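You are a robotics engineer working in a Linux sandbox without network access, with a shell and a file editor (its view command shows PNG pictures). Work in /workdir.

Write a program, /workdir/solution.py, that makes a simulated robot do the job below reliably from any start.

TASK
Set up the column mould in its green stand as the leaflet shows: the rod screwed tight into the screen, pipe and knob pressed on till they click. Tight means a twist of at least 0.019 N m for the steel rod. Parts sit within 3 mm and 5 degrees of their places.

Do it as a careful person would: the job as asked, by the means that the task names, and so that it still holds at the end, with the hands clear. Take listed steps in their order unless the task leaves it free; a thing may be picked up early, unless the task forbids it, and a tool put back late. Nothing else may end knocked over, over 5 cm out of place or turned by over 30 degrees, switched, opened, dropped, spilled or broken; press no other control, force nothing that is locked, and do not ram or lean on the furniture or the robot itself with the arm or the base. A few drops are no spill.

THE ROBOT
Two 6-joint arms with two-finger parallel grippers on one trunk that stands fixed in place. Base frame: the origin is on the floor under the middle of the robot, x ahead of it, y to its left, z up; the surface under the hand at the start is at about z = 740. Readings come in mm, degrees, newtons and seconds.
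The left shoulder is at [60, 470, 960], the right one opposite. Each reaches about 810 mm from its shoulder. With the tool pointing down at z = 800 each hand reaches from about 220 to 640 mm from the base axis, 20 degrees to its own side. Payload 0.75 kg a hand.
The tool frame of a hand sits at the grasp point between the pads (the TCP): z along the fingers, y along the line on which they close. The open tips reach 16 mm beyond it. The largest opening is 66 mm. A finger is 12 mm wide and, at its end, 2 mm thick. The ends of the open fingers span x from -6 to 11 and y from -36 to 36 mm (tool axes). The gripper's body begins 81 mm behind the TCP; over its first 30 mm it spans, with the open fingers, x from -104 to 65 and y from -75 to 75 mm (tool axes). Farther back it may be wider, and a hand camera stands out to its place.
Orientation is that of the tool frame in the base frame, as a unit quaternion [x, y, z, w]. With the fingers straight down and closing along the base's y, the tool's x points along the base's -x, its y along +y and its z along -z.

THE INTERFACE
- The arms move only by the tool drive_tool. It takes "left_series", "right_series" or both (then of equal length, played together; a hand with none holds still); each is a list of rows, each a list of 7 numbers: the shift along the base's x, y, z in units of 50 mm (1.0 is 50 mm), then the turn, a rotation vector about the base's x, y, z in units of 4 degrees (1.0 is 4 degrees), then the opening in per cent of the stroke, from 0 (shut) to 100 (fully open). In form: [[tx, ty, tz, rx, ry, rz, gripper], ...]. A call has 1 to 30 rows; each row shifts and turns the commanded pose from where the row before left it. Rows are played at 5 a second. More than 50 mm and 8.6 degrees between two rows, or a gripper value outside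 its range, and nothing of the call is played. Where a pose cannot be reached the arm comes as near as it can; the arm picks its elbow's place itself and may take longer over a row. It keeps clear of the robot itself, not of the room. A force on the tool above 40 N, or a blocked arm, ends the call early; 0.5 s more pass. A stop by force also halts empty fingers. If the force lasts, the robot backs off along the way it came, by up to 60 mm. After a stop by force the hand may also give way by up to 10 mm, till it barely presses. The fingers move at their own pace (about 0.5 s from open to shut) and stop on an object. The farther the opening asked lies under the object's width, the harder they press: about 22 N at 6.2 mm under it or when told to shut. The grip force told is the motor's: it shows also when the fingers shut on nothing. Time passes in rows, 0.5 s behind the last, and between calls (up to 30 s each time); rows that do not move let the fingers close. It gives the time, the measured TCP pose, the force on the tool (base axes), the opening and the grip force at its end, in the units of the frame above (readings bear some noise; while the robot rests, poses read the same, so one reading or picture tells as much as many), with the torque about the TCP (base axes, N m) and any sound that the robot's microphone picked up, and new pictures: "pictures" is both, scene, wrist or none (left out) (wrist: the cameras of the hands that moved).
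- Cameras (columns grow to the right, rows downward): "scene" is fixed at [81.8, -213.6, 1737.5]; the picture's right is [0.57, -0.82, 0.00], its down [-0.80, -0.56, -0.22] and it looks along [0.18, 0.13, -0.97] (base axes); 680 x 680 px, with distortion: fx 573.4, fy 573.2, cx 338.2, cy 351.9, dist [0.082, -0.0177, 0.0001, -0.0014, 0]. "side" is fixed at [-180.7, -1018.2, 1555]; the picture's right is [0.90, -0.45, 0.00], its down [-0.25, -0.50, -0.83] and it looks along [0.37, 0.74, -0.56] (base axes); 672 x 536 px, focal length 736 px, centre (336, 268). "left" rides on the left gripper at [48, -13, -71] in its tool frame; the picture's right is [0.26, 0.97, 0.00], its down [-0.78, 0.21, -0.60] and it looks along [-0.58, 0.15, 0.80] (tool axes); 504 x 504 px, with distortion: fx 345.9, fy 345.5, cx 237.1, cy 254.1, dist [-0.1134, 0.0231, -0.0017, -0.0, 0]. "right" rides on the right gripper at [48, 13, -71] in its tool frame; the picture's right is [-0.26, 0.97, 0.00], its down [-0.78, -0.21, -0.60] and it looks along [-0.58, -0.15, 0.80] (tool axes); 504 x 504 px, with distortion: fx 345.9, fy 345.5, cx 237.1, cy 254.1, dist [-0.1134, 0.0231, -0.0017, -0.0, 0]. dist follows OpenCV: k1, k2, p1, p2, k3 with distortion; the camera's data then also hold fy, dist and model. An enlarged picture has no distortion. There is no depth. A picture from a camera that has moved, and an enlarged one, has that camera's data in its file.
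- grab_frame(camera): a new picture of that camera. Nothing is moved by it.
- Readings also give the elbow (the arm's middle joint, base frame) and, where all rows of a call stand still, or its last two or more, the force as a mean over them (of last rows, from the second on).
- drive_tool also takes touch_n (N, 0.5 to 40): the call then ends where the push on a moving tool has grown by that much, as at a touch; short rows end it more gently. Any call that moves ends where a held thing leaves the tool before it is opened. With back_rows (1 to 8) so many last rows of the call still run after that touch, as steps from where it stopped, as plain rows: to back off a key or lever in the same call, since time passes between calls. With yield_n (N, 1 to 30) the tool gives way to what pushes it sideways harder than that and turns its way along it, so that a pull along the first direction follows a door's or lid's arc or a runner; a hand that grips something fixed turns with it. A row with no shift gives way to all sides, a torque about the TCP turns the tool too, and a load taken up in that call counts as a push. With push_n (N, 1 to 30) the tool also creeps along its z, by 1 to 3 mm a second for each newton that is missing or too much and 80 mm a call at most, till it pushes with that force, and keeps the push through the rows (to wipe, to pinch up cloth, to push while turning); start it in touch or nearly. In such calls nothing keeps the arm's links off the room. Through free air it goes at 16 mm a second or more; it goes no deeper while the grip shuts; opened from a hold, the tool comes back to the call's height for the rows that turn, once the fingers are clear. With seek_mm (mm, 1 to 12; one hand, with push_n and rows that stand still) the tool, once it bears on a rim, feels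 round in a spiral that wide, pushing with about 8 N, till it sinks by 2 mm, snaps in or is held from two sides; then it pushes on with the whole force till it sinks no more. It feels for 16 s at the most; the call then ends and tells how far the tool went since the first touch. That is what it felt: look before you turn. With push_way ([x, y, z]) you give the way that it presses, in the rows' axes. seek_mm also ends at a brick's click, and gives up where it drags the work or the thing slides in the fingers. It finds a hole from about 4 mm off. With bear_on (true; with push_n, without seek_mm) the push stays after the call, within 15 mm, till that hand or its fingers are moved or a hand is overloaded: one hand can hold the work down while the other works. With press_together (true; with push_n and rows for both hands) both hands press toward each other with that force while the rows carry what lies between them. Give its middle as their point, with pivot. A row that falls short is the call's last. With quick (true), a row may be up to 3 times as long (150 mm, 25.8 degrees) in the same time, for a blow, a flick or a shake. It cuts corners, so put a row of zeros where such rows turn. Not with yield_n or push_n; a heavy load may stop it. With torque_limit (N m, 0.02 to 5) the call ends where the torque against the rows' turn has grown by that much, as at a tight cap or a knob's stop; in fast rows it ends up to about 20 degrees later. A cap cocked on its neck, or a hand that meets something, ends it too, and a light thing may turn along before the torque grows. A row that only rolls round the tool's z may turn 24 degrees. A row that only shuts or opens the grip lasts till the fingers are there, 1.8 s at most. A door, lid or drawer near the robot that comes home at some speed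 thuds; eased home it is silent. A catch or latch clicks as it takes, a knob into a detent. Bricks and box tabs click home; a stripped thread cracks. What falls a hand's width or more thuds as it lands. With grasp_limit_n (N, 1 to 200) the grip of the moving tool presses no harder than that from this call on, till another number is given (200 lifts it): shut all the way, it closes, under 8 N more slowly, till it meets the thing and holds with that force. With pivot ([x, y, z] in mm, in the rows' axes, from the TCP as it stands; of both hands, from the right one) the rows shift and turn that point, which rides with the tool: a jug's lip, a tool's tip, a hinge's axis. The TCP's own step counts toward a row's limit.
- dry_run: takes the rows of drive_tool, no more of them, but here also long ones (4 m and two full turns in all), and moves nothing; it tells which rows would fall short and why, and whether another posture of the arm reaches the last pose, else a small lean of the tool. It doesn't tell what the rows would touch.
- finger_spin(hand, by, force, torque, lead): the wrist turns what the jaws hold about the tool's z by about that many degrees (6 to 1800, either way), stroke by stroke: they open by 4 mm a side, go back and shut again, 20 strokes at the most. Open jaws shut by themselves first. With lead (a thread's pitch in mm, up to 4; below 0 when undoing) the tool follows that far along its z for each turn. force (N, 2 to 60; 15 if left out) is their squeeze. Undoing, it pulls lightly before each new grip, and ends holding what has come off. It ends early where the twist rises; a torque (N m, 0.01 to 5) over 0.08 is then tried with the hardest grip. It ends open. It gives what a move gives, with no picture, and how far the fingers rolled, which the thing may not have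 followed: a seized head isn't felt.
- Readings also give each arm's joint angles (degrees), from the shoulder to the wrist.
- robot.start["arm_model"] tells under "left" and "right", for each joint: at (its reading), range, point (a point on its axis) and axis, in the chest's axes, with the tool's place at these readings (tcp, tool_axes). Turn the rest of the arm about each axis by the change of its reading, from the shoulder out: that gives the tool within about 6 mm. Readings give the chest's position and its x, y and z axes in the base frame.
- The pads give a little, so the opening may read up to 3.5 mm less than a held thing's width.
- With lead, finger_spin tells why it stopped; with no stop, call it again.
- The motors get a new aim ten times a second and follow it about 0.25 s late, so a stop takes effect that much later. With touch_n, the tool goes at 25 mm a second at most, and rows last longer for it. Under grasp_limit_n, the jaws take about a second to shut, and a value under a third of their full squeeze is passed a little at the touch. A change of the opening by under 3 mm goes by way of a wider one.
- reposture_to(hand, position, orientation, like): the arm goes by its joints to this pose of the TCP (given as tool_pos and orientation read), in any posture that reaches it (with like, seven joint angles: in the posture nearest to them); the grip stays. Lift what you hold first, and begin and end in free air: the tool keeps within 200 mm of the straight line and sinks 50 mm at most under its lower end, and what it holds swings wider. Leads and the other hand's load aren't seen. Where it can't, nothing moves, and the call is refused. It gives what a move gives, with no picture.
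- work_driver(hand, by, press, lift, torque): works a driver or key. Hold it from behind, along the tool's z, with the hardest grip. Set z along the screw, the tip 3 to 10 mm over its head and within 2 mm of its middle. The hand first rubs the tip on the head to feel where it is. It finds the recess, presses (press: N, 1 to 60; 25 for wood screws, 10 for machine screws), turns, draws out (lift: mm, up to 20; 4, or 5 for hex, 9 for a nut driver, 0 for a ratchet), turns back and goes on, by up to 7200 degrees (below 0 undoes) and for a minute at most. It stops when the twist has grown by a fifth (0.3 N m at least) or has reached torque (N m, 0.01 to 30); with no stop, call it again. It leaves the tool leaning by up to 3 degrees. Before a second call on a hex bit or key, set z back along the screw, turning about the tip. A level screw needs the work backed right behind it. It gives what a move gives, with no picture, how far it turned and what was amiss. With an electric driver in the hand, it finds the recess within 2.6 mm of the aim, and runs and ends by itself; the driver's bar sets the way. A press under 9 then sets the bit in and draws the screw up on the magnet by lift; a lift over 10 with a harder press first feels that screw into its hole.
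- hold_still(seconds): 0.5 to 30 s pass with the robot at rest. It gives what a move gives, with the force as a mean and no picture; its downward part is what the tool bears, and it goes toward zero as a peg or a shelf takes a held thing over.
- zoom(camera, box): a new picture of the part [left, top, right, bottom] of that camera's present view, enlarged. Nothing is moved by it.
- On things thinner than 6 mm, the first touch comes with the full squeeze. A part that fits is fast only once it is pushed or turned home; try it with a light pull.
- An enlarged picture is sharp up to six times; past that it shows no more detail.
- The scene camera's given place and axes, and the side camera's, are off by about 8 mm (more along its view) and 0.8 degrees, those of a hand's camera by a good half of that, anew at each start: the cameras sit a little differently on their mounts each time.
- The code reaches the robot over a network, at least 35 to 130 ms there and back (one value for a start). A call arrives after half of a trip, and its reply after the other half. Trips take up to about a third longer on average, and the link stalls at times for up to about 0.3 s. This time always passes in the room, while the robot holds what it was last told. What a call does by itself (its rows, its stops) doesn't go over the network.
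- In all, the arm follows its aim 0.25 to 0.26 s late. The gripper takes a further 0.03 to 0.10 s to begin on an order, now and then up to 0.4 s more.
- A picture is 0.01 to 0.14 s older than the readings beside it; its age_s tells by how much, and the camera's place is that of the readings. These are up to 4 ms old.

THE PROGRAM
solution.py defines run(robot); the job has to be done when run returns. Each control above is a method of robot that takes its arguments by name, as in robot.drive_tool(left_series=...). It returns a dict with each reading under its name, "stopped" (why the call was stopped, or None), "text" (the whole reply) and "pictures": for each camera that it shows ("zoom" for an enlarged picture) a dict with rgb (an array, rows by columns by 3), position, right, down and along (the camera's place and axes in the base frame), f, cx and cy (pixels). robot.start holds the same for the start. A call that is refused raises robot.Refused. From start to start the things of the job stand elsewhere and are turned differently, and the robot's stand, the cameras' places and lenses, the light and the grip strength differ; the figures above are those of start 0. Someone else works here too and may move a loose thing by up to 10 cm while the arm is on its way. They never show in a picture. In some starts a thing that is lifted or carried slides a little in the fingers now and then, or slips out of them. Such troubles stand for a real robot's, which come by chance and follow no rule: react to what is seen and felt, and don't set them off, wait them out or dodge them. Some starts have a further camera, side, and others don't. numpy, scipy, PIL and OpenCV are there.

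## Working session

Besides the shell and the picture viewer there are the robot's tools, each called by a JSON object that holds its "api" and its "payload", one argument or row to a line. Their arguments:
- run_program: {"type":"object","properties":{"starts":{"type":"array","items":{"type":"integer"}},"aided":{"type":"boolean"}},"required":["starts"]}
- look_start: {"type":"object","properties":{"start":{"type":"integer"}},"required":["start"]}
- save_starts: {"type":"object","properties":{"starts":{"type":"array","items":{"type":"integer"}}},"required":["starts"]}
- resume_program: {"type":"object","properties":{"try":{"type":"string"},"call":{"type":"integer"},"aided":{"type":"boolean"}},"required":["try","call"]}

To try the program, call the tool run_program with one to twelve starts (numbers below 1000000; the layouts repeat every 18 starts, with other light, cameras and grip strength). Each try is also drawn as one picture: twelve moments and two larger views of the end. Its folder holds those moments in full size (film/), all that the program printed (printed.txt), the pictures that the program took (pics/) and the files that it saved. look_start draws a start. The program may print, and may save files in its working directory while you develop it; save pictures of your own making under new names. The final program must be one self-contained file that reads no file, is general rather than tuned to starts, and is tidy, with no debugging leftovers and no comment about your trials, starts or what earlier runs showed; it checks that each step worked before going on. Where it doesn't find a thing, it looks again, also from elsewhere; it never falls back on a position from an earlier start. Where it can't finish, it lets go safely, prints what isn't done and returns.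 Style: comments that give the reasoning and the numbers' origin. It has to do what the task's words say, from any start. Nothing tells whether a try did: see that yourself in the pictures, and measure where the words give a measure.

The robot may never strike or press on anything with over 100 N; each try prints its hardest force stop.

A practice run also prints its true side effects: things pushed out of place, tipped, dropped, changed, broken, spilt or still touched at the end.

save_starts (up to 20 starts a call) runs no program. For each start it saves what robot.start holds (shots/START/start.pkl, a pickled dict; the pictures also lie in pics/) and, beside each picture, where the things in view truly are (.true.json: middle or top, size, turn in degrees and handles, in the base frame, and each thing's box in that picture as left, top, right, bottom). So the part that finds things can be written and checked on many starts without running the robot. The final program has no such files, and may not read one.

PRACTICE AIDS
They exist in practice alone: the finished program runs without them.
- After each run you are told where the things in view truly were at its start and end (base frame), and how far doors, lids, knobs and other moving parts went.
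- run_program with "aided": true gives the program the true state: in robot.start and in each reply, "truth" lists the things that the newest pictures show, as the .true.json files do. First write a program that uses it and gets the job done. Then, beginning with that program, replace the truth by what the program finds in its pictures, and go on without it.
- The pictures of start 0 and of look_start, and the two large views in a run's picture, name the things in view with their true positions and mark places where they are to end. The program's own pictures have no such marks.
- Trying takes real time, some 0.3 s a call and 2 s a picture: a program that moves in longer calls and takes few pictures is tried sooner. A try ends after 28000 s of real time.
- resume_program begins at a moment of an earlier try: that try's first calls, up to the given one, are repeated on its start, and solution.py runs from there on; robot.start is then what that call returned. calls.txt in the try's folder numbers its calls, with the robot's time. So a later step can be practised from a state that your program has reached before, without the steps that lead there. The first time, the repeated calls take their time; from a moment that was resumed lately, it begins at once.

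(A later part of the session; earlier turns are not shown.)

```bash
cd /workdir && cat src/f_job.py
```

```text
# ---------------------------------------------------------------- the job

# For each part: the rims that it must get past, as the part that takes it and the height of its
# foot in the mould when the two meet. The pipe gets there by the map alone, so it keeps 10 mm more.
ENTRIES = {"cup": [("stand", 24)], "screen": [("cup", 40)], "rod": [("screen", 40)],
           "pipe": [("rod", 220), ("cup", 40)], "guide": [("rod", 200), ("pipe", 128)],
           "collar": [("guide", 139)], "knob": [("rod", 210)]}
# Where a part is tried in turn, from the axis as measured; the chamfers catch about 1.5 mm.
SEARCH = [np.zeros(3)] * 3 + [1.7 * level(a) for a in (0, 180, 90, 270)]
CLICKING = ("pipe", "knob")
SNAP_FORCE = 8      # the most (N) that these are pressed with at first; they click at 2 to 5 N
SCREW_FORCE = 4     # on the rod (N): the cup then holds the screen to 0.04 N m, and the fingers slip no sooner
TIGHT = 0.019       # N m, from the task
ROLL = (-155, 160)  # the last joint's angles at the two ends of a stroke, just within its range
TRIES = 6           # for each step


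class Job(Bench):

    def __init__(self, robot):
        super().__init__(robot)
        self.twists = []  # of each stroke on the rod

    def driver(self):
        """The arm that fetches and turns the rod."""
        return min(self.arms, key=lambda arm: norm(arm.shoulder - self.things["holder"].foot))

    def prepare(self):
        """Calibrates the hand cameras on the fingers, and the scene camera on a hand's view of the stand."""
        self.survey("holder")
        for arm in self.arms:
            for bearing in BEARINGS:
                self.park(bearing)
                if arm.calibrate():
                    break
            else:
                raise Trouble(f"the {arm.side} camera does not make out the fingers")
        if "stand" not in self.things:
            self.survey("stand")
        _, arm, rot = self.plan(self.things["stand"])
        self.overlook(arm, self.things["stand"], rot)
        sighted = self.sight(arm, arm.look(), "stand")
        self.survey("stand")
        self.bias = self.bias + (sighted.foot - self.things["stand"].foot) * [1, 1, 0]

    def shift(self, name, *dislike):
        """Stands a loose part elsewhere."""
        _, arm, rot = self.plan(self.things[name])
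        self.pick(arm, name, rot)
        self.put_down(arm, *dislike)
        self.park()

    def site(self):
        """The best place for the stand, or None if it stands well; loose parts are cleared off its way there."""
        start, places = self.things["stand"].foot, (AREA + self.bias).reshape(-1, 3)

        def off_track(points, ends):
            """How far points are from what the stand sweeps on its way to these ends."""
            way = ends - start
            share = np.clip(((points - start) * way).sum(-1) / np.maximum(norm(way) ** 2, 1), 0, 1)
            return norm(points - start - share[..., None] * way) - RADIUS["stand"]

        length = norm(places - start)
        cost = length / 200 + (length > 25) + (np.maximum(85 - self.room.ravel(), 0) / 5) ** 2
        for arm in self.arms:  # pointing down a hand is at ease up to 460 mm, leaning up to 560 mm
            far = np.maximum(norm((places - arm.shoulder)[:, :2]) - (460 if arm is self.driver() else 560), 0) / 60
            cost += far ** 2 + (arm is self.driver()) * far ** 6
        in_way = {name: off_track(body.foot, places) - FOOTPRINT[name][1] < min(20, norm(body.foot - start) - 135)
                  if name == "holder" else off_track(body.foot, places) - RADIUS[name] < 20
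                  for name, body in self.things.items() if name not in ("stand", "rod")}
        best = np.argmin(cost + sum(blocks * (100 if name == "holder" else 0.7) for name, blocks in in_way.items()))
        if length[best] <= 25:
            return None
        for name in [name for name, blocks in in_way.items() if blocks[best]]:
            self.shift(name, lambda spots: (np.maximum(160 - off_track(spots, places[best]), 0) / 50) ** 4)
        return Body("stand", places[best], UP)

    def draw_stand(self, goal):
        """Slides the stand, which is too heavy to lift."""
        start = self.things["stand"]

        def outward(arm):
            """How far (0 to 1) an arm would push rather than pull, which takes it near its force limit."""
            return max(np.cos(np.radians(heading(goal.foot - start.foot) - heading(goal.foot - arm.shoulder))), 0)

        _, arm, rot = self.plan(start, goal, lambda arm: 4 * outward(arm))
        self.overlook(arm, start, rot)
        stand = self.sight(arm, arm.look(), "stand").seat("stand")
        if norm((stand.foot - start.foot)[:2]) > 30:
            raise Trouble("the stand has been moved")
        # Pinching the socket's wall (radius 33.5) on the leading side lets the stand trail, not swing round.
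        behind = np.copysign(33.5, (start.foot - goal.foot) @ rot[:, 1])
        stand = self.grasp(arm, stand, rot, jaws=PINCH + [0, behind, 0])
        way = (goal.foot - stand.foot) * [1, 1, 0]
        # Under that load the soft joints trail by 12 mm; in pushing they would also bear down by as much.
        eased = arm.pos + 12 * outward(arm) * UP
        arm.follow([(eased, arm.rot), (eased + way + 12 * unit(way), arm.rot)], pace=5)
        self.things["stand"] = goal
        arm.relax()
        self.release(arm)
        arm.move(arm.pos + UP * 35, pace=10)
        self.survey("stand")
        if norm(self.things["stand"].foot - goal.foot) > 35:
            raise Trouble("the stand did not come all the way")

    def make_site(self):
        """Brings the stand to where a hand can turn the rod from above, and makes room for the mould."""
        self.empty_hands()
        self.survey("stand")
        for _ in range(3):  # the holder may bar the straight way
            if goal := self.site():
                self.draw_stand(goal)
        for i, name in enumerate(ORDER):  # a part may get out of the hands' reach once the mould is tall
            if i > ORDER.index("rod") and name in self.things:
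                now, self.built = self.plan(self.things[name])[0], ORDER[:i]
                then, self.built = self.plan(self.things[name])[0], ORDER[:1]
                if then > now + 4:
                    self.shift(name)

    # ---- putting a part in

    def make_way(self, part):
        """Moves loose parts that keep the hands from this one."""
        cost = self.plan(part)[0]
        for name, body in list(self.things.items()):
            loose = name not in (part.name, "stand", "holder", "rod")
            if cost > DETOUR and loose and norm(body.foot - part.foot) < 200:
                del self.things[name]
                without, self.things[name] = self.plan(part)[0], body
                if without + self.plan(body)[0] + DETOUR < cost:
                    self.shift(name, lambda spots: (np.maximum(260 - norm(spots - part.foot), 0) / 50) ** 2)
                    cost = without

    def fetch(self, name):
        """Picks a part up, unless it is in a hand already. Gives that arm."""
        for arm in self.arms:
            if arm.load:
                if self.failures > 1:
                    self.survey("stand")
                return arm
        if self.failures and name != "rod" and (body := self.fallen(name)):
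            self.stand_up(body)
        self.survey(name)
        self.make_way(self.things[name])
        cost, arm, rot = self.plan(self.things[name], self.mould().seat(name))
        if name != "rod" and cost > self.plan(self.things[name])[0] + DETOUR:  # no one grip suits both ends
            self.shift(name)
            _, arm, rot = self.plan(self.things[name], self.mould().seat(name))
        self.pick(arm, name, rot)
        return arm

    def parts(self, mould, but=None):
        """The parts that are built, each in its seat."""
        return [mould.seat(name) for name in self.built if name != but]

    def facing(self, arm, lean=0):
        """Tool axes that face the mould; after a failure they are turned aside, for a fresh view."""
        return downward(heading(self.mould().foot - arm.shoulder) + (0, 20, -20)[self.failures % 3], lean)

    def side_view(self, arm, others=()):
        """The mould as a hand sees it from the side."""
        rot = self.facing(arm, lean=30)
        pos = self.mould().at(100) - rot @ FAR_VIEW
        if norm(arm.pos - pos) > 40 or arm.grip < STROKE:
            arm.grip = STROKE
            self.travel(arm, pos, rot)
        return self.sight(arm, arm.look(), "stand", others)

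    def watch(self, arm, mould):
        """Where the mould is for a hand whose load hides it, as the other hand sees them both."""
        other, held = self.arms[arm is self.arms[0]], self.check_load(arm)
        seen = self.side_view(other, [held])
        load = held.moved(seen.foot - mould.foot)
        view = other.look_closely(seen.seat("stand"), load)
        load = measure(view, load, [seen], slack=28)
        seen = measure(view, seen, [load], slack=2, tilt=1)
        seen = seen.turned(turn_of(swing(load.axis, held.axis)), load.foot)
        return arm.level_by(seen.moved(held.foot - load.foot))

    def aim(self, arm, mould, taker):
        """Measures load and mould closely. Gives the mould, and the axis of the part that takes the load."""
        if arm.load.name == "pipe":
            return (self.watch(arm, mould),) * 2
        view = arm.look_closely(mould, arm.from_tool(arm.load))
        held = self.check_load(arm, view, [mould])
        mould = refine(view, mould, [held], slack=7, tilt=1)
        part = mould.seat(taker)
        part = refine(arm.look_closely(part), part, [held, *self.parts(mould, but=taker)],
                      slack=5 if taker == "screen" else 1.5, height=0.5, tilt=0.2)
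        return mould, mould.moved(mould.offset(part.at(HEIGHT[taker]))[0])

    def tries(self, arm, mould, taker, entry, depth=6):
        """Feeds the load that far past a rim, anew each time. Yields the axis, and the load where it got to."""
        line = mould
        for aside in SEARCH:
            arm.feed(arm.load.foot, line, entry + 20, step=9 if arm.load.name == "guide" else 18)
            arm.feed(arm.load.foot, line.moved(aside), entry + 8, step=5)
            mould, line = self.aim(arm, mould, taker)
            if line.moved(aside).takes(arm.from_tool(arm.load), np.inf, aside=4, tilt=2.5):
                arm.feed(arm.load.foot, line.moved(aside), entry - depth)
                yield line, self.check_load(arm, others=[mould])
            # Only a feed feels what is under it, so the way to the next try never leads down.
            arm.poise(line, max(entry + 11, line.offset(arm.from_tool(arm.load).foot)[1] + 3))
        raise Trouble(f"the {arm.load.name} does not go in")

    def bring(self, name):
        """Brings a part just over the mould. Gives the arm, and the mould as it sees it."""
        arm = self.fetch(name)
        if name == "pipe":  # it fills the hand's view, so the map must do till the other hand watches
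            mould = self.mould()
            self.travel(arm, *self.above(arm, mould))
        else:
            mould = self.carry_over(arm, "stand")
        arm.poise(mould, HEIGHT[mould.name] + 16)
        return arm, mould

    def lay_in(self, name):
        """Feeds a part in till it is past the rims that it could catch on. Gives the arm and the axis."""
        arm, line = self.bring(name)
        for taker, entry in ENTRIES[name]:
            # A hand that stalls on a rim is read up to 3 mm too low, so the test goes as deep as the part allows.
            depth = np.clip(0.6 * (entry - SEATS[name]), 6, 13)
            for line, held in self.tries(arm, line, taker, entry, depth):
                if line.takes(held, entry - 0.58 * depth, aside=6, tilt=5):
                    break
        return arm, line

    def let_down(self, arm, force):
        """Feeds the load straight on till it bears with that force (N) or clicks, and lets go."""
        heard = len(self.sounds)
        arm.feed(arm.load.foot, arm.from_tool(arm.load), -20, force, step=2)
        if "snap" not in self.sounds[heard:]:
            arm.relax()
        self.release(arm)

    def sits(self, part, line):
        """Whether a part is in its place; the screen has 4 mm of play till the pipe is in."""
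        return line.takes(part, SEATS[part.name] + 2.5, aside=6.5 if part.name == "screen" else 4, tilt=5)

    def inspect(self, name):
        """Looks for a part in the mould. Gives the arm and axes to pinch it, the mould, and the part or None."""
        seat = self.mould().seat(name)
        _, arm, rot = self.plan(seat, seat)
        mould = self.side_view(arm, [] if name in self.built else [seat])
        seat = mould.seat(name)
        part, share = fit(arm.look_closely(seat), seat, self.parts(mould, but=name), slack=10, tilt=5)
        return arm, rot, mould, part if share > SURE_MATCH else None  # the mould has other rims of the same size

    def take_hold(self, arm, rot, mould, part):
        """Pinches a part that is in the mould."""
        self.overlook(arm, Body("mould to " + max(part.name, self.built[-1], key=ORDER.index), mould.foot, UP), rot)
        arm.load = arm.to_tool(self.grasp(arm, part, rot, self.parts(mould, but=part.name)))

    def retake(self, name):
        """Looks in the mould for a part that is missing. True if it sits; else it is taken out."""
        if name in self.things or not self.failures or any(arm.load for arm in self.arms):
            return False
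        self.survey("stand")
        if name != "rod" and name in self.things and norm(self.things[name].foot - self.mould().foot) > 100:
            return False
        self.things.pop(name, None)
        arm, rot, mould, part = self.inspect(name)
        if part and name != "rod" and self.sits(part, mould):
            return True
        if part:
            self.take_hold(arm, rot, mould, part)
            line = Body(name, arm.from_tool(arm.load).foot, UP)
            for rise in (1, 20):  # a cocked part is wedged till it is set straight
                arm.move(*arm.holding(line, rise, arm.rot), pace=5)
            self.check_load(arm)
            self.get_clear(arm)
        return False

    def ease_screen(self, arm, line):
        """Lifts the screen by its rod and stirs it, till the pipe drops off its rim; then holds the pipe again."""
        arm.move(line.seat("rod").at(GRIPS["rod"][0] + 15) - arm.rot @ PINCH, pace=8)
        rod = self.regrip(arm, line.seat("rod"), [line.seat("pipe")])
        foot = arm.to_tool(rod).foot
        arm.stir(UP * 9 - line.offset(rod.foot)[0], 4)
        arm.feed(foot, line, SEATS["rod"] - 8, force=1, step=5)
        self.release(arm, gap=STROKE)
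        arm.load = arm.to_tool(self.regrip(arm, line.seat("pipe"), self.parts(line)))

    def put_in(self, name):
        """Puts a part in its place. One that does not click falls its last 2 mm, so as not to jolt the rest."""
        if not self.retake(name):
            heard = len(self.sounds)
            arm, line = self.lay_in(name)
            arm.feed(arm.load.foot, line, SEATS[name] + 2, force=0)
            for count in range({"pipe": 4, "knob": 1}.get(name, 0)):
                if count and "snap" not in self.sounds[heard:]:
                    self.ease_screen(arm, line)
                if "snap" not in self.sounds[heard:]:
                    self.let_down(arm, SNAP_FORCE + 2 * count)
            if arm.load:
                self.release(arm, gap=9 if name == "screen" else 18)  # the cup leaves the fingers little room
            arm.move(arm.pos + UP * 40, pace=8)
            part = line.seat(name)
            if not self.sits(measure(arm.look_closely(part), part, self.parts(line), slack=6), line):
                raise Trouble(f"the {name} does not sit in its place")
            self.get_clear(arm)
        self.built.append(name)

    def fast(self):
        """How many parts are clicked home, by what has been heard."""
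        return self.sounds.count("snap") - self.sounds.count("pop")

    def secure(self):
        """Sees to it that pipe and knob are clicked home: a slight push from the side pops the pipe again."""
        due = sum(name in self.built for name in CLICKING)
        for name in ["knob", "collar"] if "knob" in self.built else self.built[-1:]:
            if self.fast() < due:
                self.survey("stand")
                arm, rot, mould, _ = self.inspect(name)
                self.take_hold(arm, rot, mould, mould.seat(name))
                if self.fast() < due:
                    self.let_down(arm, SNAP_FORCE + 3 * self.failures)
                self.get_clear(arm)
        if self.fast() < due:
            raise Trouble("a click is missing")

    # ---- the rod

    def start_rod(self):
        """Starts the rod's thread. It is not let go till the screen hangs on it, or it might topple."""
        self.retake("rod")
        arm, mould = self.bring("rod")
        for line, _ in self.tries(arm, mould, *ENTRIES["rod"][0]):
            # A third of a turn catches the thread. If it has, the screen rises out of the cup with the rod.
            rot = arm.rot
            arm.screw(arm.load, line, 120, SCREW_FORCE)
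            arm.move(arm.pos + UP * 16, pace=3)
            rod = self.check_load(arm)
            view = arm.look_closely(line.seat("cup"))
            cup = refine(view, line.seat("cup"), [rod, *self.parts(line, but="cup")], slack=6)
            hanging = Body("screen", rod.at(-21), rod.axis)
            screen, share = fit(view, hanging.moved(UP * -5), [cup, rod], slack=6, height=10)
            if share > GOOD_MATCH and norm(screen.foot - hanging.foot) < cup.offset(screen.foot)[1] - 4:
                break
            arm.move(*arm.holding(rod, 0, rot), pace=5)
        arm.move(*arm.holding(cup, 29, arm.rot), pace=3)
        self.let_down(arm, 2)
        self.built.append("rod")
        arm.move(arm.pos + UP * 80, pace=8)

    def tighten_rod(self):
        """Turns the rod, stroke by stroke, till the screen turns along against the cup's friction."""
        self.survey("stand")
        arm = self.driver()
        rot = self.facing(arm)
        arm.grip = STROKE
        self.travel(arm, self.mould().at(HEIGHT["mould to rod"] + 45) - rot @ (PINCH - [60, 0, 0]), rot)
        mould = self.sight(arm, arm.look(), "stand")
        arm.true_roll()
        arm.roll_to(ROLL[0])
        # From straight above, the rod tells the hand's tilt far better than the flat stand does.
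        rod = arm.level_by(self.hover(arm, mould.seat("rod"), arm.rot, self.parts(mould, but="rod")))
        screen, jaws = Body("screen", rod.at(SEATS["screen"] - SEATS["rod"]), UP), Body("rod", PINCH, -UP)
        rod = self.grasp(arm, rod, swing(arm.rot[:, 2], -UP) @ arm.rot, [screen])
        for _ in range(10):
            line = Body("rod", arm.from_tool(jaws).foot, UP)
            arm.bear(PINCH, SCREW_FORCE - arm.push())
            self.twists.append(arm.screw(jaws, line, ROLL[1] - arm.q[5], SCREW_FORCE))
            arm.relax()
            self.release(arm, gap=20)
            # The thread runs freely for five strokes; those tell the wrist's own friction.
            if len(self.twists) >= 7 and np.mean(self.twists[-2:]) > np.median(self.twists[:5]) + TIGHT:
                arm.roll_to(0)
                arm.move(arm.pos + UP * 80, pace=8)
                return
            arm.roll_to(ROLL[0])
            rod = self.regrip(arm, rod, [screen])
        raise Trouble("the rod's twist does not rise")

    # ---- getting clear

    def seated(self, arm):
        """Whether a hand holds a part that is fast in the mould, or counts as built."""
        name = arm.load.name
        return name in self.built or name in CLICKING and self.fast() > CLICKING.index(name)

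    def get_clear(self, arm):
        """Lifts a hand out of whatever it was working on. It keeps a load that is not yet in the mould."""
        if arm.grip == 0 and (not arm.load or arm.width < GRIPS[arm.load.name][1] - 6 or self.seated(arm)):
            arm.relax()
            self.release(arm, gap=9)
        rise = min(45, 900 - arm.pos[2])
        if "stand" in self.things and norm(self.mould().offset(arm.pos)[0]) < 50:
            lowest = min(arm.pos[2] - 17, arm.from_tool(arm.load).foot[2] if arm.load else np.inf)
            rise = TABLE + HEIGHT[self.mould().name] + 40 - lowest
        if rise > 0:
            arm.move(arm.pos + UP * rise, pace=10)

    def empty_hands(self):
        for arm in self.arms:
            if arm.load:
                self.put_down(arm)

    def recover(self):
        """Makes ready for another try. A part that is badly held, or has failed thrice, is gripped afresh."""
        for arm in self.arms:
            self.get_clear(arm)
            if arm.load and arm.load.name != "rod":
                if self.failures == 3 or arm.depth() < LEAST_DEPTH or arm.lean() < -20:
                    self.put_down(arm)


def run(robot):
    """Does the steps in the leaflet's order. Each checks its own work, and is tried again if that fails."""
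    job = Job(robot)
    steps = [("finding the stand", job.prepare),
             ("bringing the stand within reach", job.make_site),
             ("the cup in the stand", lambda: job.put_in("cup")),
             ("the screen in the cup", lambda: job.put_in("screen")),
             ("the rod in the screen", job.start_rod),
             ("the rod screwed tight", job.tighten_rod),
             ("the pipe in the cup", lambda: job.put_in("pipe")),
             ("the pipe clicked home", job.secure),
             ("the guide on the pipe", lambda: job.put_in("guide")),
             ("the pipe still fast under the guide", job.secure),
             ("the collar in the guide", lambda: job.put_in("collar")),
             ("the pipe still fast under the collar", job.secure),
             ("the knob on the rod", lambda: job.put_in("knob")),
             ("pipe and knob clicked home", job.secure)]
    while steps and job.failures < TRIES:
        try:
            if job.failures:
                job.recover()
            steps[0][1]()
            job.failures, job.shunned = 0, []
            print("Done:", steps.pop(0)[0])
        except Exception as trouble:  # also a refused call or a degenerate fit: the hands must still get clear
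            job.failures += 1
            job.shunned += [arm.rot for arm in job.arms]
            print(f"Trouble with {steps[0][0]}: {trouble}")
    for leaving in (job.recover, job.empty_hands, job.park) if steps else (job.park,):
        try:
            leaving()
        except Exception as trouble:
            print("Trouble getting clear:", trouble)
    if steps:
        print("Not done:", "; ".join(name for name, _ in steps))
```

```bash
cd /workdir && cat src/a_head.py src/d_find.py
```

```text
"""Sets up the column mould in its stand: cup, screen, rod, pipe, guide, collar and knob, as in the leaflet.

The fixed camera gives a map that is good to a centimetre or two. The fits leave 0.3 mm of play, and
the hands are read some millimetres and degrees off. So a held part and the place where it goes are
measured together in one picture of a hand camera, by laying the edges of their models on it; the
hand then only has to make a short step. Lengths are in mm and angles in degrees throughout.
"""
import re
from contextlib import suppress
from dataclasses import dataclass
from itertools import product

import cv2
import numpy as np
from scipy import ndimage
from scipy.spatial.transform import Rotation

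TABLE = 740.0
UP = np.array([0.0, 0.0, 1.0])

# Every part is a solid of revolution. These are the half sections as (radius, height over the
# foot) in mm, counter-clockwise, measured on enlarged pictures of the kit.
SECTIONS = {
    "stand": [[(0, 0), (69.3, 0), (70, 0.7), (70, 6.8), (69.4, 8), (68, 9.1), (40, 15), (36, 23.6),
               (35.2, 24), (31.5, 24), (30, 22.5), (30, 14), (0, 14)]],
    "cup": [[(0, 0), (28.3, 0), (29.3, 1), (29.3, 26), (27.5, 26), (26.3, 24.8), (26.3, 4), (0, 4)]],
    "screen": [[(0, 0), (22.25, 0), (22.25, 4), (7.9, 4), (7.9, 22), (3.4, 22), (3.4, 8), (0, 8)]],
    "rod": [[(0, 0), (2.1, 0), (3, 1.5), (3, 5), (4, 5), (4, 173.9), (2.9, 175), (0, 175)]],
    "pipe": [[(23, 0), (25, 0), (26, 1), (26, 109), (25, 110), (23, 110)]],
    "guide": [[(27.5, 0), (29.3, 0), (29.3, 19.9), (29, 20.6), (28.2, 20.9), (20.9, 20.9), (19.9, 19.9),
               (19.9, 10), (26.3, 10), (26.3, 1.2)],
              [(5.9, 10), (8.5, 10), (8.5, 12.9), (4.75, 12.9), (4.75, 11.2)]],
    "collar": [[(16.5, 0), (19.6, 0), (19.6, 10), (29.5, 26.4), (29.5, 39.5), (26.9, 39.5), (26.9, 26.4),
                (16.5, 10)]],
    "knob": [[(0, 0), (11, 0), (11, 8), (14, 9), (14, 18.2), (13.5, 20.1), (12.1, 21.5), (10.2, 22), (0, 22)]],
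    "holder": [[(4.55, 16), (18, 16), (16.2, 46.3), (15.6, 47.5), (14.5, 48), (4.55, 48)]],
}
SECTIONS = {name: [np.array(s, float) for s in loops] for name, loops in SECTIONS.items()}
# The leaflet's order, with the height of each part's foot in the finished mould.
SEATS = {"stand": 0, "cup": 14, "screen": 18, "rod": 35, "pipe": 18, "guide": 118, "collar": 131, "knob": 198}
ORDER = list(SEATS)
# The mould as far as it is built is a solid of revolution too. In finding it, cup, screen and rod
# only count as hiding other edges: their play would pass for a tilt.
STAGES = {"mould to " + last: [(name, loop + (0, SEATS[name])) for name in ORDER[:i + 1] for loop in SECTIONS[name]]
          for i, last in enumerate(ORDER)}
EDGED = SECTIONS | {stage: [loop for name, loop in loops if name not in ("cup", "screen", "rod")]
                    for stage, loops in STAGES.items()}
SECTIONS |= {stage: [loop for _, loop in loops] for stage, loops in STAGES.items()}
RADIUS = {name: np.vstack(loops)[:, 0].max() for name, loops in SECTIONS.items()}
HEIGHT = {name: np.vstack(loops)[:, 1].max() for name, loops in SECTIONS.items()}


class Trouble(Exception):
    """A step did not work."""


# ---------------------------------------------------------------- geometry

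def unit(v):
    v = np.asarray(v, float)
    return v / np.maximum(np.linalg.norm(v, axis=-1, keepdims=True), 1e-12)


def norm(v):
    return np.linalg.norm(v, axis=-1)


def turn(degrees):
    """Rotation matrix of a rotation vector."""
    return Rotation.from_rotvec(degrees, degrees=True).as_matrix()


def turn_of(matrix):
    """Rotation vector of a rotation matrix."""
    return Rotation.from_matrix(matrix).as_rotvec(degrees=True)


def angle(a, b):
    return np.degrees(np.arctan2(norm(np.cross(a, b)), np.dot(a, b)))


def swing(a, b):
    """The least rotation that takes direction a to direction b."""
    return turn(unit(np.cross(a, b)) * angle(a, b))


def basis(axis):
    """Rows: two directions across the axis, then the axis."""
    u = unit(np.cross([0, 1, 0] if abs(axis[1]) < 0.9 else [1, 0, 0], axis))
    return np.array([u, np.cross(axis, u), axis])


def heading(v):
    return np.degrees(np.arctan2(v[1], v[0]))


def level(degrees):
    """The level direction with that heading."""
    return np.array([np.cos(np.radians(degrees)), np.sin(np.radians(degrees)), 0.0])


def downward(yaw, lean=0.0):
    """Tool axes with the fingers down, leaning so that they point toward the heading yaw."""
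    return turn(UP * yaw) @ turn([0, -lean, 0]) @ np.diag([-1.0, 1.0, -1.0])


@dataclass(frozen=True, eq=False)
class Body:
    """A part with the middle of its foot and the direction of its axis."""
    name: str
    foot: np.ndarray
    axis: np.ndarray

    def at(self, height):
        return self.foot + height * self.axis

    def moved(self, shift, rotation=np.eye(3)):
        return Body(self.name, rotation @ self.foot + shift, rotation @ self.axis)

    def turned(self, degrees, point):
        rotation = turn(degrees)
        return self.moved(point - rotation @ point, rotation)

    def surface(self, margin=0.0):
        """Points on a cylinder round the part."""
        ring = np.array([level(a) for a in range(0, 360, 20)]) @ basis(self.axis) * (RADIUS[self.name] + margin)
        return np.vstack([ring + self.at(h) for h in np.linspace(0, HEIGHT[self.name], 4)])

    def motions(self, points, height):
        """How points of the part move for a mm of each shift, and a degree of each tilt about that height."""
        axes = basis(self.axis)
        return [*axes, *(np.radians(np.cross(a, points - self.at(height))) for a in axes[:2])]

    def offset(self, point):
        """A point's vector from the axis, and its height over the foot."""
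        height = (point - self.foot) @ self.axis
        return point - self.at(height), height

    def takes(self, body, below, aside, tilt):
        """Whether another body's foot is below that height, within so many mm and degrees of the axis."""
        off, height = self.offset(body.foot)
        return height < below and norm(off) < aside and angle(body.axis, self.axis) < tilt

    def seat(self, name):
        """A part as it is to sit in this mould."""
        return Body(name, self.at(SEATS[name]), self.axis)


def lying(name, middle, way):
    """A part that has fallen on its side, with its top toward the heading way."""
    tilt = np.radians({"collar": 69, "knob": 79}.get(name, 90))  # these two rest on a taper
    axis = np.sin(tilt) * level(way) + np.cos(tilt) * UP
    rest = (np.vstack(SECTIONS[name]) @ [np.sin(tilt), -np.cos(tilt)]).max()
    return Body(name, np.r_[(middle - HEIGHT[name] / 2 * axis)[:2], TABLE + rest], axis)



# ---------------------------------------------------------------- finding things by colour

# Hue (degrees), how far it may stray, and least saturation, all relative to the grey of the table.
PAINTS = {"stand": (151, 25, 0.15), "screen": (32, 13, 0.55), "guide": (207, 20, 0.3),
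          "collar": (53, 9, 0.6), "knob": (3, 14, 0.4), "holder": (39, 9, 0.28)}
# The black cup and the white pipe go by their least brightness against the table, as a logarithm.
CONTRASTS = {"cup": -0.6, "pipe": 0.4}
# Half the width of what is sure to have that colour, and of all of it: the holder's foot is square.
FOOTPRINT = {name: (0.9 * r, r) for name, r in RADIUS.items()} | {"holder": (40, 64)}


def grid(low, high, step):
    """Points on the table."""
    x, y = np.meshgrid(*(np.arange(a, b, step) for a, b in zip(low[:2], high[:2])), indexing="ij")
    return np.stack([x, y, np.full(x.shape, TABLE)], -1)


AREA_STEP = 5
AREA = grid((170, -600), (800, 600), AREA_STEP)  # all that the hands can reach in front of the robot
MIDDLE = grid((330, -300), (520, 300), 10)       # where most of what shows is sure to be table


class Colours:
    """A picture's colours relative to the table's, which takes out exposure and colour cast."""

    def __init__(self, view, table):
        table = table.reshape(-1, 3)
        self.view, self.scale = view, view.scale(table.mean(0))
        logs, pixels = np.log(view.smooth + 8), view.project(table)
        seen = view.shows(pixels)
        logs -= np.median(view.sample(logs, pixels[seen] if seen.any() else pixels), 0)
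        red, yellow = logs @ [1, -0.5, -0.5], logs @ [0, 0.866, -0.866]
        self.light, self.saturation = logs.mean(-1), np.hypot(red, yellow)
        self.hue = np.degrees(np.arctan2(yellow, red))

    def painted(self, name, pixels, ground):
        """Which pixels are within 2.5 mm of a part's colour; ground is the table's brightness round them."""
        view = self.view
        spread = np.ones((2 * int(2.5 * self.scale + 0.8) + 1,) * 2, np.uint8)
        if name in PAINTS:
            hue, stray, saturation = PAINTS[name]
            mask = (np.abs((self.hue - hue + 180) % 360 - 180) < stray) & (self.saturation > saturation)
            return view.sample(cv2.dilate(mask.astype(np.uint8), spread), pixels)
        extreme = cv2.dilate(np.where(self.saturation < 0.2, self.light / CONTRASTS[name], -9), spread)
        return view.sample(extreme, pixels) - ground / CONTRASTS[name] > 1

    def spot(self, name, places):
        """Of these places, the few where the part's colour is best ringed by bare table, and how well (0 to 1)."""
        view, places = self.view, places.reshape(-1, 1, 3)
        ring = np.array([level(a) for a in range(0, 360, 15)])
        # The outline runs round the foot on the near side and round the top on the far side.
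        rise = np.clip(0.5 + 2 * unit((places - view.pos) * [1, 1, 0])[:, 0] @ ring.T, 0, 1)[..., None]
        top = UP * (10 if name in ("stand", "holder", "screen") else HEIGHT[name])
        inner, outer = FOOTPRINT[name]
        on = view.project(places + inner * ring + top)
        off = view.project(np.hstack([places + (outer + gap) * ring + rise * top for gap in (10, 18)]))

        # Bare table is grey and, shadows allowed for, as light as the rest of the ring.
        light = view.sample(self.light, off)
        ground = np.clip(np.median(light, 1, keepdims=True), -0.5, 0.3)
        bare = (np.abs(light - ground + 0.07) < 0.27) & (view.sample(self.saturation, off) < 0.15)

        def share(good, pixels):
            seen = view.shows(pixels)
            return (good * seen).sum(1) / np.maximum(seen.sum(1), 0.6 * seen.shape[1])

        score = share(self.painted(name, on, ground), on) ** 3 * share(bare, off) ** 1.5
        found = []
        while len(found) < 4 and score.max() > 0.2:
            away = norm(places[:, 0] - places[score.argmax(), 0])
            plateau = (score >= 0.9 * score.max()) & (away < 25)
            found.append((Body(name, places[plateau, 0].mean(0), UP), score.max()))
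            score[away < outer + 20] = 0
        return found

    def find(self, name, places):
        """The part, roughly, if it stands at one of these places."""
        found, least = None, 0.4
        for body, score in self.spot(name, places):
            if name not in PAINTS:  # there is much else that is black or white, so the shape must match too
                body, share = fit(self.view, body, slack=8, height=3, tilt=0.5)
                score *= 1.8 * share ** 2
            if score > least:
                found, least = body, score
        return found

    def patches(self, name, before):
        """Middle and heading of each patch of a lying part's colour and rough size that was not there before."""
        pixels, size = self.view.project(AREA + UP * RADIUS[name]), np.sort([2 * RADIUS[name], HEIGHT[name]])
        changed = cv2.dilate(np.abs(self.light - before.light), np.ones((int(20 * self.scale),) * 2)) > 0.2
        ground = ndimage.median_filter(self.view.sample(self.light, pixels), 31)
        mask = self.painted(name, pixels, ground) & self.view.sample(changed, pixels)
        labels, count = ndimage.label(mask, np.ones((3, 3)))
        boxes = [cv2.minAreaRect(AREA[labels == i + 1][:, :2].astype(np.float32)) for i in range(count)]
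        return [(np.r_[middle, TABLE], way + 90 * (sides[1] > sides[0])) for middle, sides, way in boxes
                if norm(np.sort(sides) - size) < 15 + 0.27 * size[1]]

    def room(self, things):
        """For each point of the area: how far (mm) it is to what is neither table nor one of the things."""
        view = self.view
        free = ((np.abs(self.light + 0.05) < 0.4) & (self.saturation < 0.15)).astype(np.uint8)
        for body in things:
            outline = body.surface(margin=FOOTPRINT[body.name][1] - RADIUS[body.name] + 15)
            cv2.fillConvexPoly(free, cv2.convexHull(view.project(outline).astype(np.int32)), 1)
        pixels = view.project(AREA)
        free = cv2.medianBlur(view.sample(free, pixels) * view.shows(pixels), 3)
        return cv2.distanceTransform(np.pad(free, 1), cv2.DIST_L2, 5)[1:-1, 1:-1] * AREA_STEP
```

```bash
cd /workdir && cat src/c_arm.py
```

```text
# ---------------------------------------------------------------- the arms

# A hand camera's nominal place and axes in the right tool's frame (the left is its mirror image).
CAMERA_PLACE = np.array([48.05, 12.83, -70.83])
CAMERA_AXES = np.array([[-0.2562, 0.9666, 0.0004], [-0.7758, -0.2054, -0.5966], [-0.5766, -0.1531, 0.8026]])
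# The three straight edges that outline a finger in that camera: (x, distance outward from the pad, z).
FINGER_EDGES = np.array([[(8.40, 3.42, 14), (17.51, 21.83, -30)],
                         [(-0.5, 0, 16.42), (6.5, 0, 16.66)],
                         [(-2.74, 0.22, 14), (-21.96, 5.52, -40)]])
# A box round a finger, likewise: corners at the tip, then at the root.
FINGER_HULL = np.array([[(8, 0, 16.6), (8, 2.5, 16.6), (-2, 2.5, 16.6), (-2, 0, 16.6)],
                        [(23.7, 7.5, -60), (23.7, 34.4, -60), (-29, 34.4, -60), (-29, 7.5, -60)]])
# Balls (x, y, z, radius) round a finger, and round the rail, camera, camera housing and motor.
FINGER_BALLS = np.array([(3, 3, 8, 8), (2, 10, -20, 17), (0, 17, -55, 26.0)])
HAND_BALLS = np.array([(0, 50, -108, 30), (0, -50, -108, 30), (48, 13, -76, 20), (-76, 0, -108, 32),
                       (-35, 0, -112, 30), (0, 0, -112, 34), (0, 0, -150, 42.0)])
FINGERTIPS = np.array([3.0, 0.0, 16.6])  # the point between them, in the tool frame
STROKE = 66.0                            # the largest opening
LINK, HAND = 303.0, 200.0                # upper arm or forearm, and wrist to TCP, from the arm model
JOINTS = [0, 1, 3, 4, 5, 6]              # the third of the seven readings is a dummy
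SHOULDER = 1                             # the joint that lifts the upper arm
# Measured by creeping each joint to and fro: how far (degrees) its aim must lead it before
# friction gives way, and its motor's torque (N m) for each degree of lead.
PLAY = np.array([0.13, 1.0, 0.22, 0.1, 0.14, 0.12])
STIFFNESS = np.array([4.0, 2.3, 10.0, 1.2, 2.8, 0.6])
# What may be added (mm) to a small step's command to make up for friction.
ALLOWANCES = np.random.default_rng(0).normal(size=(20000, 3)) * np.linspace(0, 1, 20000)[:, None] * [3, 3, 5]


class Arm:
    """One arm with its camera.

    The hand truly lies some millimetres and degrees from where it is read. So whatever it works on
    is measured with its own camera, and its tilt is corrected by things that stand upright.
    """

    def __init__(self, robot, side, sounds):
        self.robot, self.side, self.sounds = robot, side, sounds
        start = robot.start
        model, chest = start["arm_model"][side], np.array(start["chest position"])
        self.zero = np.array(model["at"])[JOINTS]
        self.pivots = np.array(model["point"])[JOINTS] + chest
        self.hinges = unit(np.array(model["axis"])[JOINTS])
        self.zero_pos = np.array(model["tcp"]) + chest
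        self.zero_rot = Rotation.from_matrix(np.transpose(model["tool_axes"])).as_matrix()
        self.shoulder = self.pivots[SHOULDER]
        self.skew = np.eye(3)  # turns the tool's axes as read into the true ones
        self.read(start)
        self.aim = self.q      # the commanded pose, as joint angles
        self.load = None       # the held part, in the tool frame
        self.grip = STROKE
        self.sign = 1 if side == "right" else -1
        mirror = np.diag([1, self.sign, 1])
        self.camera_place = mirror @ CAMERA_PLACE
        self.camera_axes = np.diag([self.sign, 1, 1]) @ Rotation.from_matrix(CAMERA_AXES).as_matrix() @ mirror

    def call(self, control, **arguments):
        """Calls one of the robot's controls, and notes the clicks that it heard meanwhile."""
        reply = getattr(self.robot, control)(**arguments)
        self.sounds.extend(re.findall("snap|pop", "".join(re.findall("heard.*", reply["text"]))))
        return reply

    def read(self, reply):
        self.reply = reply
        self.pos = np.array(reply[self.side + "_tool_pos"], float)
        self.rot = self.skew @ Rotation.from_quat(reply[self.side + "_orientation"]).as_matrix()
        self.width = reply[self.side + "_width"]
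        self.q = self.solve(self.pos, self.rot, np.array(reply[self.side + "_joint angles"])[JOINTS])
        # The force reading stands for the first three motors' torques (as if it acted at the wrist),
        # the torque reading for the last three. That tells how far each motor's aim leads its joint.
        jacobian = self.jacobian([0, 0, -HAND])
        self.lead = -np.r_[reply[self.side + "_ft_force"] @ np.degrees(jacobian[:3, :3]) / 1000,
                           reply[self.side + "_torque"] @ self.skew.T @ jacobian[3:, 3:]] / STIFFNESS

    def sag(self):
        """How far each joint hangs off its aim without that showing as a force."""
        return self.toward(*self.forward(self.aim - self.lead)[:2], self.q, damping=0.01)

    def forward(self, q):
        """Tool position, axes and Jacobian (mm and degrees for each degree) at joint angles q."""
        rot, shift, hinges, pivots = np.eye(3), np.zeros(3), [], []
        for hinge, pivot, step in zip(self.hinges, self.pivots, turn(self.hinges * (q - self.zero)[:, None])):
            hinges.append(rot @ hinge)
            pivots.append(rot @ pivot + shift)
            shift = shift + rot @ (pivot - step @ pivot)
            rot = rot @ step
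        pos = rot @ self.zero_pos + shift
        jacobian = np.c_[np.radians(np.cross(hinges, pos - np.array(pivots))), hinges @ self.skew.T].T
        return pos, self.skew @ rot @ self.zero_rot, jacobian

    def jacobian(self, point):
        """The present Jacobian of a point that rides with the tool."""
        jacobian = self.forward(self.q)[2]
        jacobian[:3] += np.radians(np.cross(jacobian[3:].T, self.rot @ point)).T
        return jacobian

    def push(self):
        """The least force (N) with which the tool presses down: the shoulder's, less its friction."""
        return 1000 * (STIFFNESS * (self.lead - PLAY))[SHOULDER] / norm((self.pos - self.shoulder)[:2])

    def toward(self, pos, rot, q, damping=0.001):
        """The joints' step from q toward a pose. The damping keeps it small where the wrist is straight."""
        p, r, jacobian = self.forward(q)
        error = np.r_[pos - p, turn_of(rot @ r.T)]
        return np.linalg.solve(jacobian.T @ jacobian + damping * np.eye(6), jacobian.T @ error)

    def solve(self, pos, rot, q):
        """The joint angles near q that give a pose."""
        for _ in range(30):
            step = self.toward(pos, rot, q)
            if np.abs(step).max() < 0.0005:
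                break
            q = q + step * min(1, 15 / np.abs(step).max())
        return q

    def drive(self, aims, most_turn=8.4):
        """Plays a list of joint aims as rows; a leap is split to keep within a row's 50 mm and 8.6 degrees."""
        rows = []
        pos, rot, _ = self.forward(self.aim)
        for aim in aims:
            p, r, _ = self.forward(aim)
            shift, spin = p - pos, self.skew.T @ turn_of(r @ rot.T)
            count = int(max(norm(shift) / 48, norm(spin) / most_turn)) + 1
            row = [*(shift / 50 / count), *(spin / 4 / count), np.clip(100 * self.grip / STROKE, 0, 100)]
            rows += [[float(v) for v in row]] * count
            pos, rot = p, r
        self.aim = aims[-1]
        for i in range(0, len(rows), 30):
            self.read(self.call("drive_tool", **{self.side + "_series": rows[i:i + 30]}))
            if self.reply["stopped"]:
                self.aim = self.q
                raise Trouble(self.reply["stopped"])
        if "out of reach" in self.reply["text"]:  # the commanded pose then stays where the arm got to
            self.aim = self.q

    def unwind(self):
        """Takes the present pose anew if the forearm has rolled over on the way past a straight wrist."""
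        if abs(self.q[3]) > 90:
            like = [*self.reply[self.side + "_joint angles"][:4], 0, 90, 0]
            self.read(self.call("reposture_to", hand=self.side, position=self.reply[self.side + "_tool_pos"],
                                orientation=self.reply[self.side + "_orientation"], like=like))
            self.aim = self.q

    def follow(self, poses, pace=25.0):
        """Goes straight from pose to pose at pace mm a row, each joint's aim leading it by its play."""
        q, lead, sag, aims = self.q, self.lead, self.sag(), []
        for (start, start_rot), (pos, rot) in zip([(self.pos, self.rot)] + poses, poses):
            shift, spin = pos - start, turn_of(rot @ start_rot.T)
            count = int(max(norm(shift) / pace, norm(spin) / 7)) + 1
            for share in np.arange(1, count + 1) / count:
                last, q = q, self.solve(start + share * shift, turn(share * spin) @ start_rot, q)
                lead = np.clip(lead + 4 * PLAY * (q - last), -PLAY, PLAY)
                aims.append(q + sag + lead)
        self.drive(aims + aims[-1:])

    def move(self, pos, rot=None, pace=25.0):
        self.follow([(pos, self.rot if rot is None else rot)], pace)

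    def links(self, pos, rot):
        """Where elbow and wrist are at a tool pose."""
        wrist = pos - HAND * rot[:, 2]
        way, span = unit(wrist - self.shoulder), norm(wrist - self.shoulder)
        rise = np.sqrt(max(LINK ** 2 - span ** 2 / 4, 0))
        return (self.shoulder + wrist) / 2 + rise * unit(UP - way * way[2]), wrist

    def strain(self, pos, rot):
        """0 for an easy pose, 1 for an awkward one.

        It soars toward a straight elbow or wrist, toward the robot's own deck, toward the wrist's stop
        at 126 degrees, and toward the shoulder's, which keeps the upper arm 9 degrees above level.
        """
        elbow, wrist = self.links(pos, rot)
        span, forearm = norm(wrist - self.shoulder), unit(wrist - elbow)
        bend = np.degrees(np.arcsin(-rot[:, 2] @ unit(UP - forearm * forearm[2])))
        beyond = np.maximum([span - 580, (200 - pos[0]) / 10, angle(forearm, rot[:, 2]) - 118,
                             5 * (angle(elbow - self.shoulder, UP) - 77)], 0)
        return max(span - 470, 0) ** 2 / 80 ** 2 + max(25 - bend, 0) ** 3 / 10 ** 3 + beyond.sum()

    def balls(self, pos, rot, width):
        """Balls (x, y, z, radius) that cover hand, forearm and load at a tool pose."""
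        fingers = FINGER_BALLS + [0, width / 2, 0, 0]
        balls = [HAND_BALLS * [1, self.sign, 1, 1], fingers, fingers * [1, -1, 1, 1]]
        if self.load:
            radius, height = RADIUS[self.load.name], HEIGHT[self.load.name]
            balls += [[*self.load.at(h), radius] for h in np.arange(min(radius, height) * 0.7, height, 20)]
        balls = np.vstack(balls)
        balls[:, :3] = balls[:, :3] @ rot.T + pos
        return np.vstack([balls, np.c_[np.linspace(*self.links(pos, rot), 7), np.full(7, 45)]])

    def nudge(self, point, shift):
        """Shifts a point that rides with the tool a little, by the command that friction spoils least.

        The commanded axes stay as they are: they would follow late, and by jumps of half a degree.
        """
        lead = np.clip(1.3 * self.lead, -PLAY, PLAY)  # a joint comes to rest a little within its play
        lead = lead + (shift + ALLOWANCES) @ np.linalg.inv(self.jacobian(np.zeros(3)))[:, :3].T
        error = (lead - np.clip(lead, -PLAY, PLAY)) @ self.jacobian(point)[:3].T - shift
        shift = shift + ALLOWANCES[np.argmin((error ** 2 + (0.2 * ALLOWANCES) ** 2) @ [1, 1, 0.25])]
        pos, rot, _ = self.forward(self.aim)
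        path = np.linspace(pos, pos + shift, 2 + int(norm(shift) / 6))[1:]
        self.drive([self.solve(p, rot, self.aim) for p in path])

    def pressing(self, point, force):
        """The lead of the joints' aims that presses a point of the tool down with a force (N)."""
        return np.r_[-force * np.degrees(self.jacobian(point)[2, :3]) / 1000 / STIFFNESS[:3], 0, 0, 0]

    def bear(self, point, force, shift=0.0):
        """Presses harder by that force (N); a shift takes back what the soft joints have let it drift."""
        step = self.pressing(point, force) + self.solve(self.pos + shift, self.rot, self.q) - self.q
        self.drive([self.aim + step / 2, self.aim + step])

    def relax(self):
        """Stops pressing and pulling."""
        self.move(self.pos)

    def feed(self, point, line, height, force=3.0, step=3.0):
        """Lowers a point of the tool along a body's axis; gives its last height over that body's foot.

        It ends at the height asked, at a click, or pressing with that force (N). It goes down by
        step (mm) at a time, and by less while it is off the axis by over a third of that.
        """
        snaps, lag = self.sounds.count("snap"), 0.0
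        miss, now = line.offset(self.pos + self.rot @ point)
        for _ in range(60):
            stalled = lag > 2.5
            if now < height + 0.5 or self.sounds.count("snap") > snaps or self.push() > force + (0 if stalled else 3):
                break
            if stalled:  # take up the play, then press harder by stages: 1.5 N is 2 mm in free air
                ahead = 0
                self.bear(point, max(-self.push(), min(0.5 * self.push(), force - self.push())) + 1.5, -0.6 * miss)
            else:
                ahead = min(step * np.clip((step / 3 / (norm(miss) + 1e-6)) ** 2, 0.2, 1), now - height)
                self.nudge(point, -ahead * line.axis - 0.9 * max(norm(miss) - 0.3, 0) * unit(miss))
            last, (miss, now) = now, line.offset(self.pos + self.rot @ point)
            lag = np.clip(lag + 0.7 * ahead - max(last - now, 0), 0, 4)
        return now

    def screw(self, held, line, degrees, force):
        """Rolls a body (tool frame) clockwise about another's axis, pressing down. Gives the mean twist (N m)."""
        twists = []
        for _ in range(int(degrees / 39)):  # five rows at a time, then drift, tilt and push are partly put right
            body = self.from_tool(held)
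            foot = body.foot - 0.5 * line.offset(body.foot)[0]
            rot = turn(-39 * line.axis) @ turn(0.25 * turn_of(swing(body.axis, line.axis))) @ self.rot
            step = self.solve(foot - rot @ held.foot, rot, self.q) - self.q
            step += self.pressing(held.foot, 0.6 * (force - self.push()))
            self.drive(list(self.aim + np.linspace(0, step, 6)[1:]))
            twists.append(self.reply[self.side + "_torque"][2])
        return np.mean(twists)

    def stir(self, shift, radius):
        """Goes on by a shift, and round that place in a widening spiral."""
        path = [shift * min(i / 2, 1) + level(60 * i) * radius * min(i / 7, 1) for i in range(1, 15)] + [shift]
        self.follow([(self.pos + p, self.rot) for p in path], pace=2)

    def roll_to(self, degrees):
        """Turns the last joint alone, which may go by 24 degrees a row."""
        aims = np.linspace(self.aim, np.r_[self.aim[:5], degrees], 2 + int(abs(degrees - self.aim[5]) / 20))
        self.drive([*aims[1:], aims[-1]], most_turn=24)

    def true_roll(self):
        """Makes the tool roll without wobble.

        The commanded pose is never told, and the record of it is a degree or so askew. In the tool's
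        frame that error stays the same all the way round, while the sag averages out.
        """
        for way in (1, -1):
            errors = []
            for degrees in (-135, -45, 45, 135):
                self.roll_to(way * degrees)
                pos, rot, _ = self.forward(self.aim)
                errors.append(turn_of(rot.T @ self.rot))
            self.aim = self.solve(pos, rot @ turn(np.mean(errors, 0)), self.aim)

    def set_grip(self, width):
        self.grip = width
        self.drive([self.aim] * 3)

    def to_tool(self, body):
        return body.moved(-self.rot.T @ self.pos, self.rot.T)

    def from_tool(self, body):
        return body.moved(self.pos, self.rot)

    def lean(self):
        """How far (degrees) the hand leans when its load is upright."""
        return np.degrees(np.arctan2(-self.load.axis[0], -self.load.axis[2]))

    def depth(self):
        """How far (mm) the fingertips reach down past the top of the load."""
        return HEIGHT[self.load.name] - self.load.offset(FINGERTIPS)[1]

    def holding(self, line, height, rot):
        """The pose, near the axes rot, at which the load stands at a height on a body's axis."""
        rot = swing(rot @ self.load.axis, line.axis) @ rot
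        return line.at(height) - rot @ self.load.foot, rot

    def poise(self, line, height):
        """Brings the load there from above, which leaves the joints' friction as a feed needs it."""
        for rise in (10, 0):
            self.move(*self.holding(line, height + rise, self.rot), pace=12)

    def level_by(self, body):
        """Corrects the tool's tilt by a part that stands upright; gives that part anew."""
        seen, fix = self.to_tool(body), swing(body.axis, UP)
        if norm(turn_of(fix @ self.skew)) < 8:  # a hand is off by up to 6 degrees; beyond, the part leans
            self.skew, self.rot = fix @ self.skew, fix @ self.rot
        return self.from_tool(seen)

    def view(self, picture, pose=None):
        """A hand picture with its calibrated place at a tool pose, blind where the fingers are."""
        view, (pos, rot) = View(picture), pose or (self.pos, self.rot)
        view.pos, view.axes = pos + rot @ self.camera_place, self.camera_axes @ rot.T
        for side in (1, -1):
            slices = (np.linspace(*FINGER_HULL, 8) + [0, self.width / 2, 0]) * [1, side, 1]
            pixels = np.clip(view.project(slices @ rot.T + pos), -2e4, 2e4).astype(np.int32)
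            for i in range(7):
                cv2.fillConvexPoly(view.blind, cv2.convexHull(pixels[i:i + 2].reshape(-1, 2)), 1)
        view.blind = cv2.dilate(view.blind, np.ones((2 * int(view.f[0] / 85) + 1,) * 2, np.uint8))
        return view

    def look(self):
        self.picture = self.call("grab_frame", camera=self.side)["pictures"][self.side]
        return self.view(self.picture)

    def look_closely(self, *bodies):
        """An enlarged picture that frames these parts."""
        box = self.view(self.picture).box(bodies)
        return self.view(self.call("zoom", camera=self.side, box=box)["pictures"]["zoom"])

    def calibrate(self):
        """Finds how the camera sits on its mount from the outlines of the open fingers. True if it did."""
        view = self.look()
        view.pos, view.axes, view.blind[:] = self.camera_place, self.camera_axes, 0
        lines = [(edge + [0, self.width / 2, 0]) * [1, side, 1] for edge in FINGER_EDGES for side in (1, -1)]
        points = np.vstack([np.linspace(a, b, 20) for a, b in lines])
        tangents = np.repeat([unit(b - a) for a, b in lines], 20, 0)
        seen = view.shows(view.project(points))
        view.pos = view.pos - view.likely_shifts(points[seen], tangents[seen], 11, 16, count=1)[0]
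        twist = np.zeros(3)
        for reach in (10, 6, 3, 2, 2):
            seen = view.shows(view.project(points))
            motions = [*np.eye(3), *(np.radians(np.cross(a, points - view.pos)) for a in np.eye(3))]
            step, match = edge_step(view, points, tangents, seen, motions, reach,
                                    np.repeat([0.02, 0.7], 3), np.r_[0, 0, 0, -twist])
            twist += step[3:]
            view.pos, view.axes = view.pos - step[:3], view.axes @ turn(step[3:])
        if np.mean(match[seen] > ON_EDGE) < 0.75:
            return False
        self.camera_place, self.camera_axes = view.pos, view.axes
        return True
```

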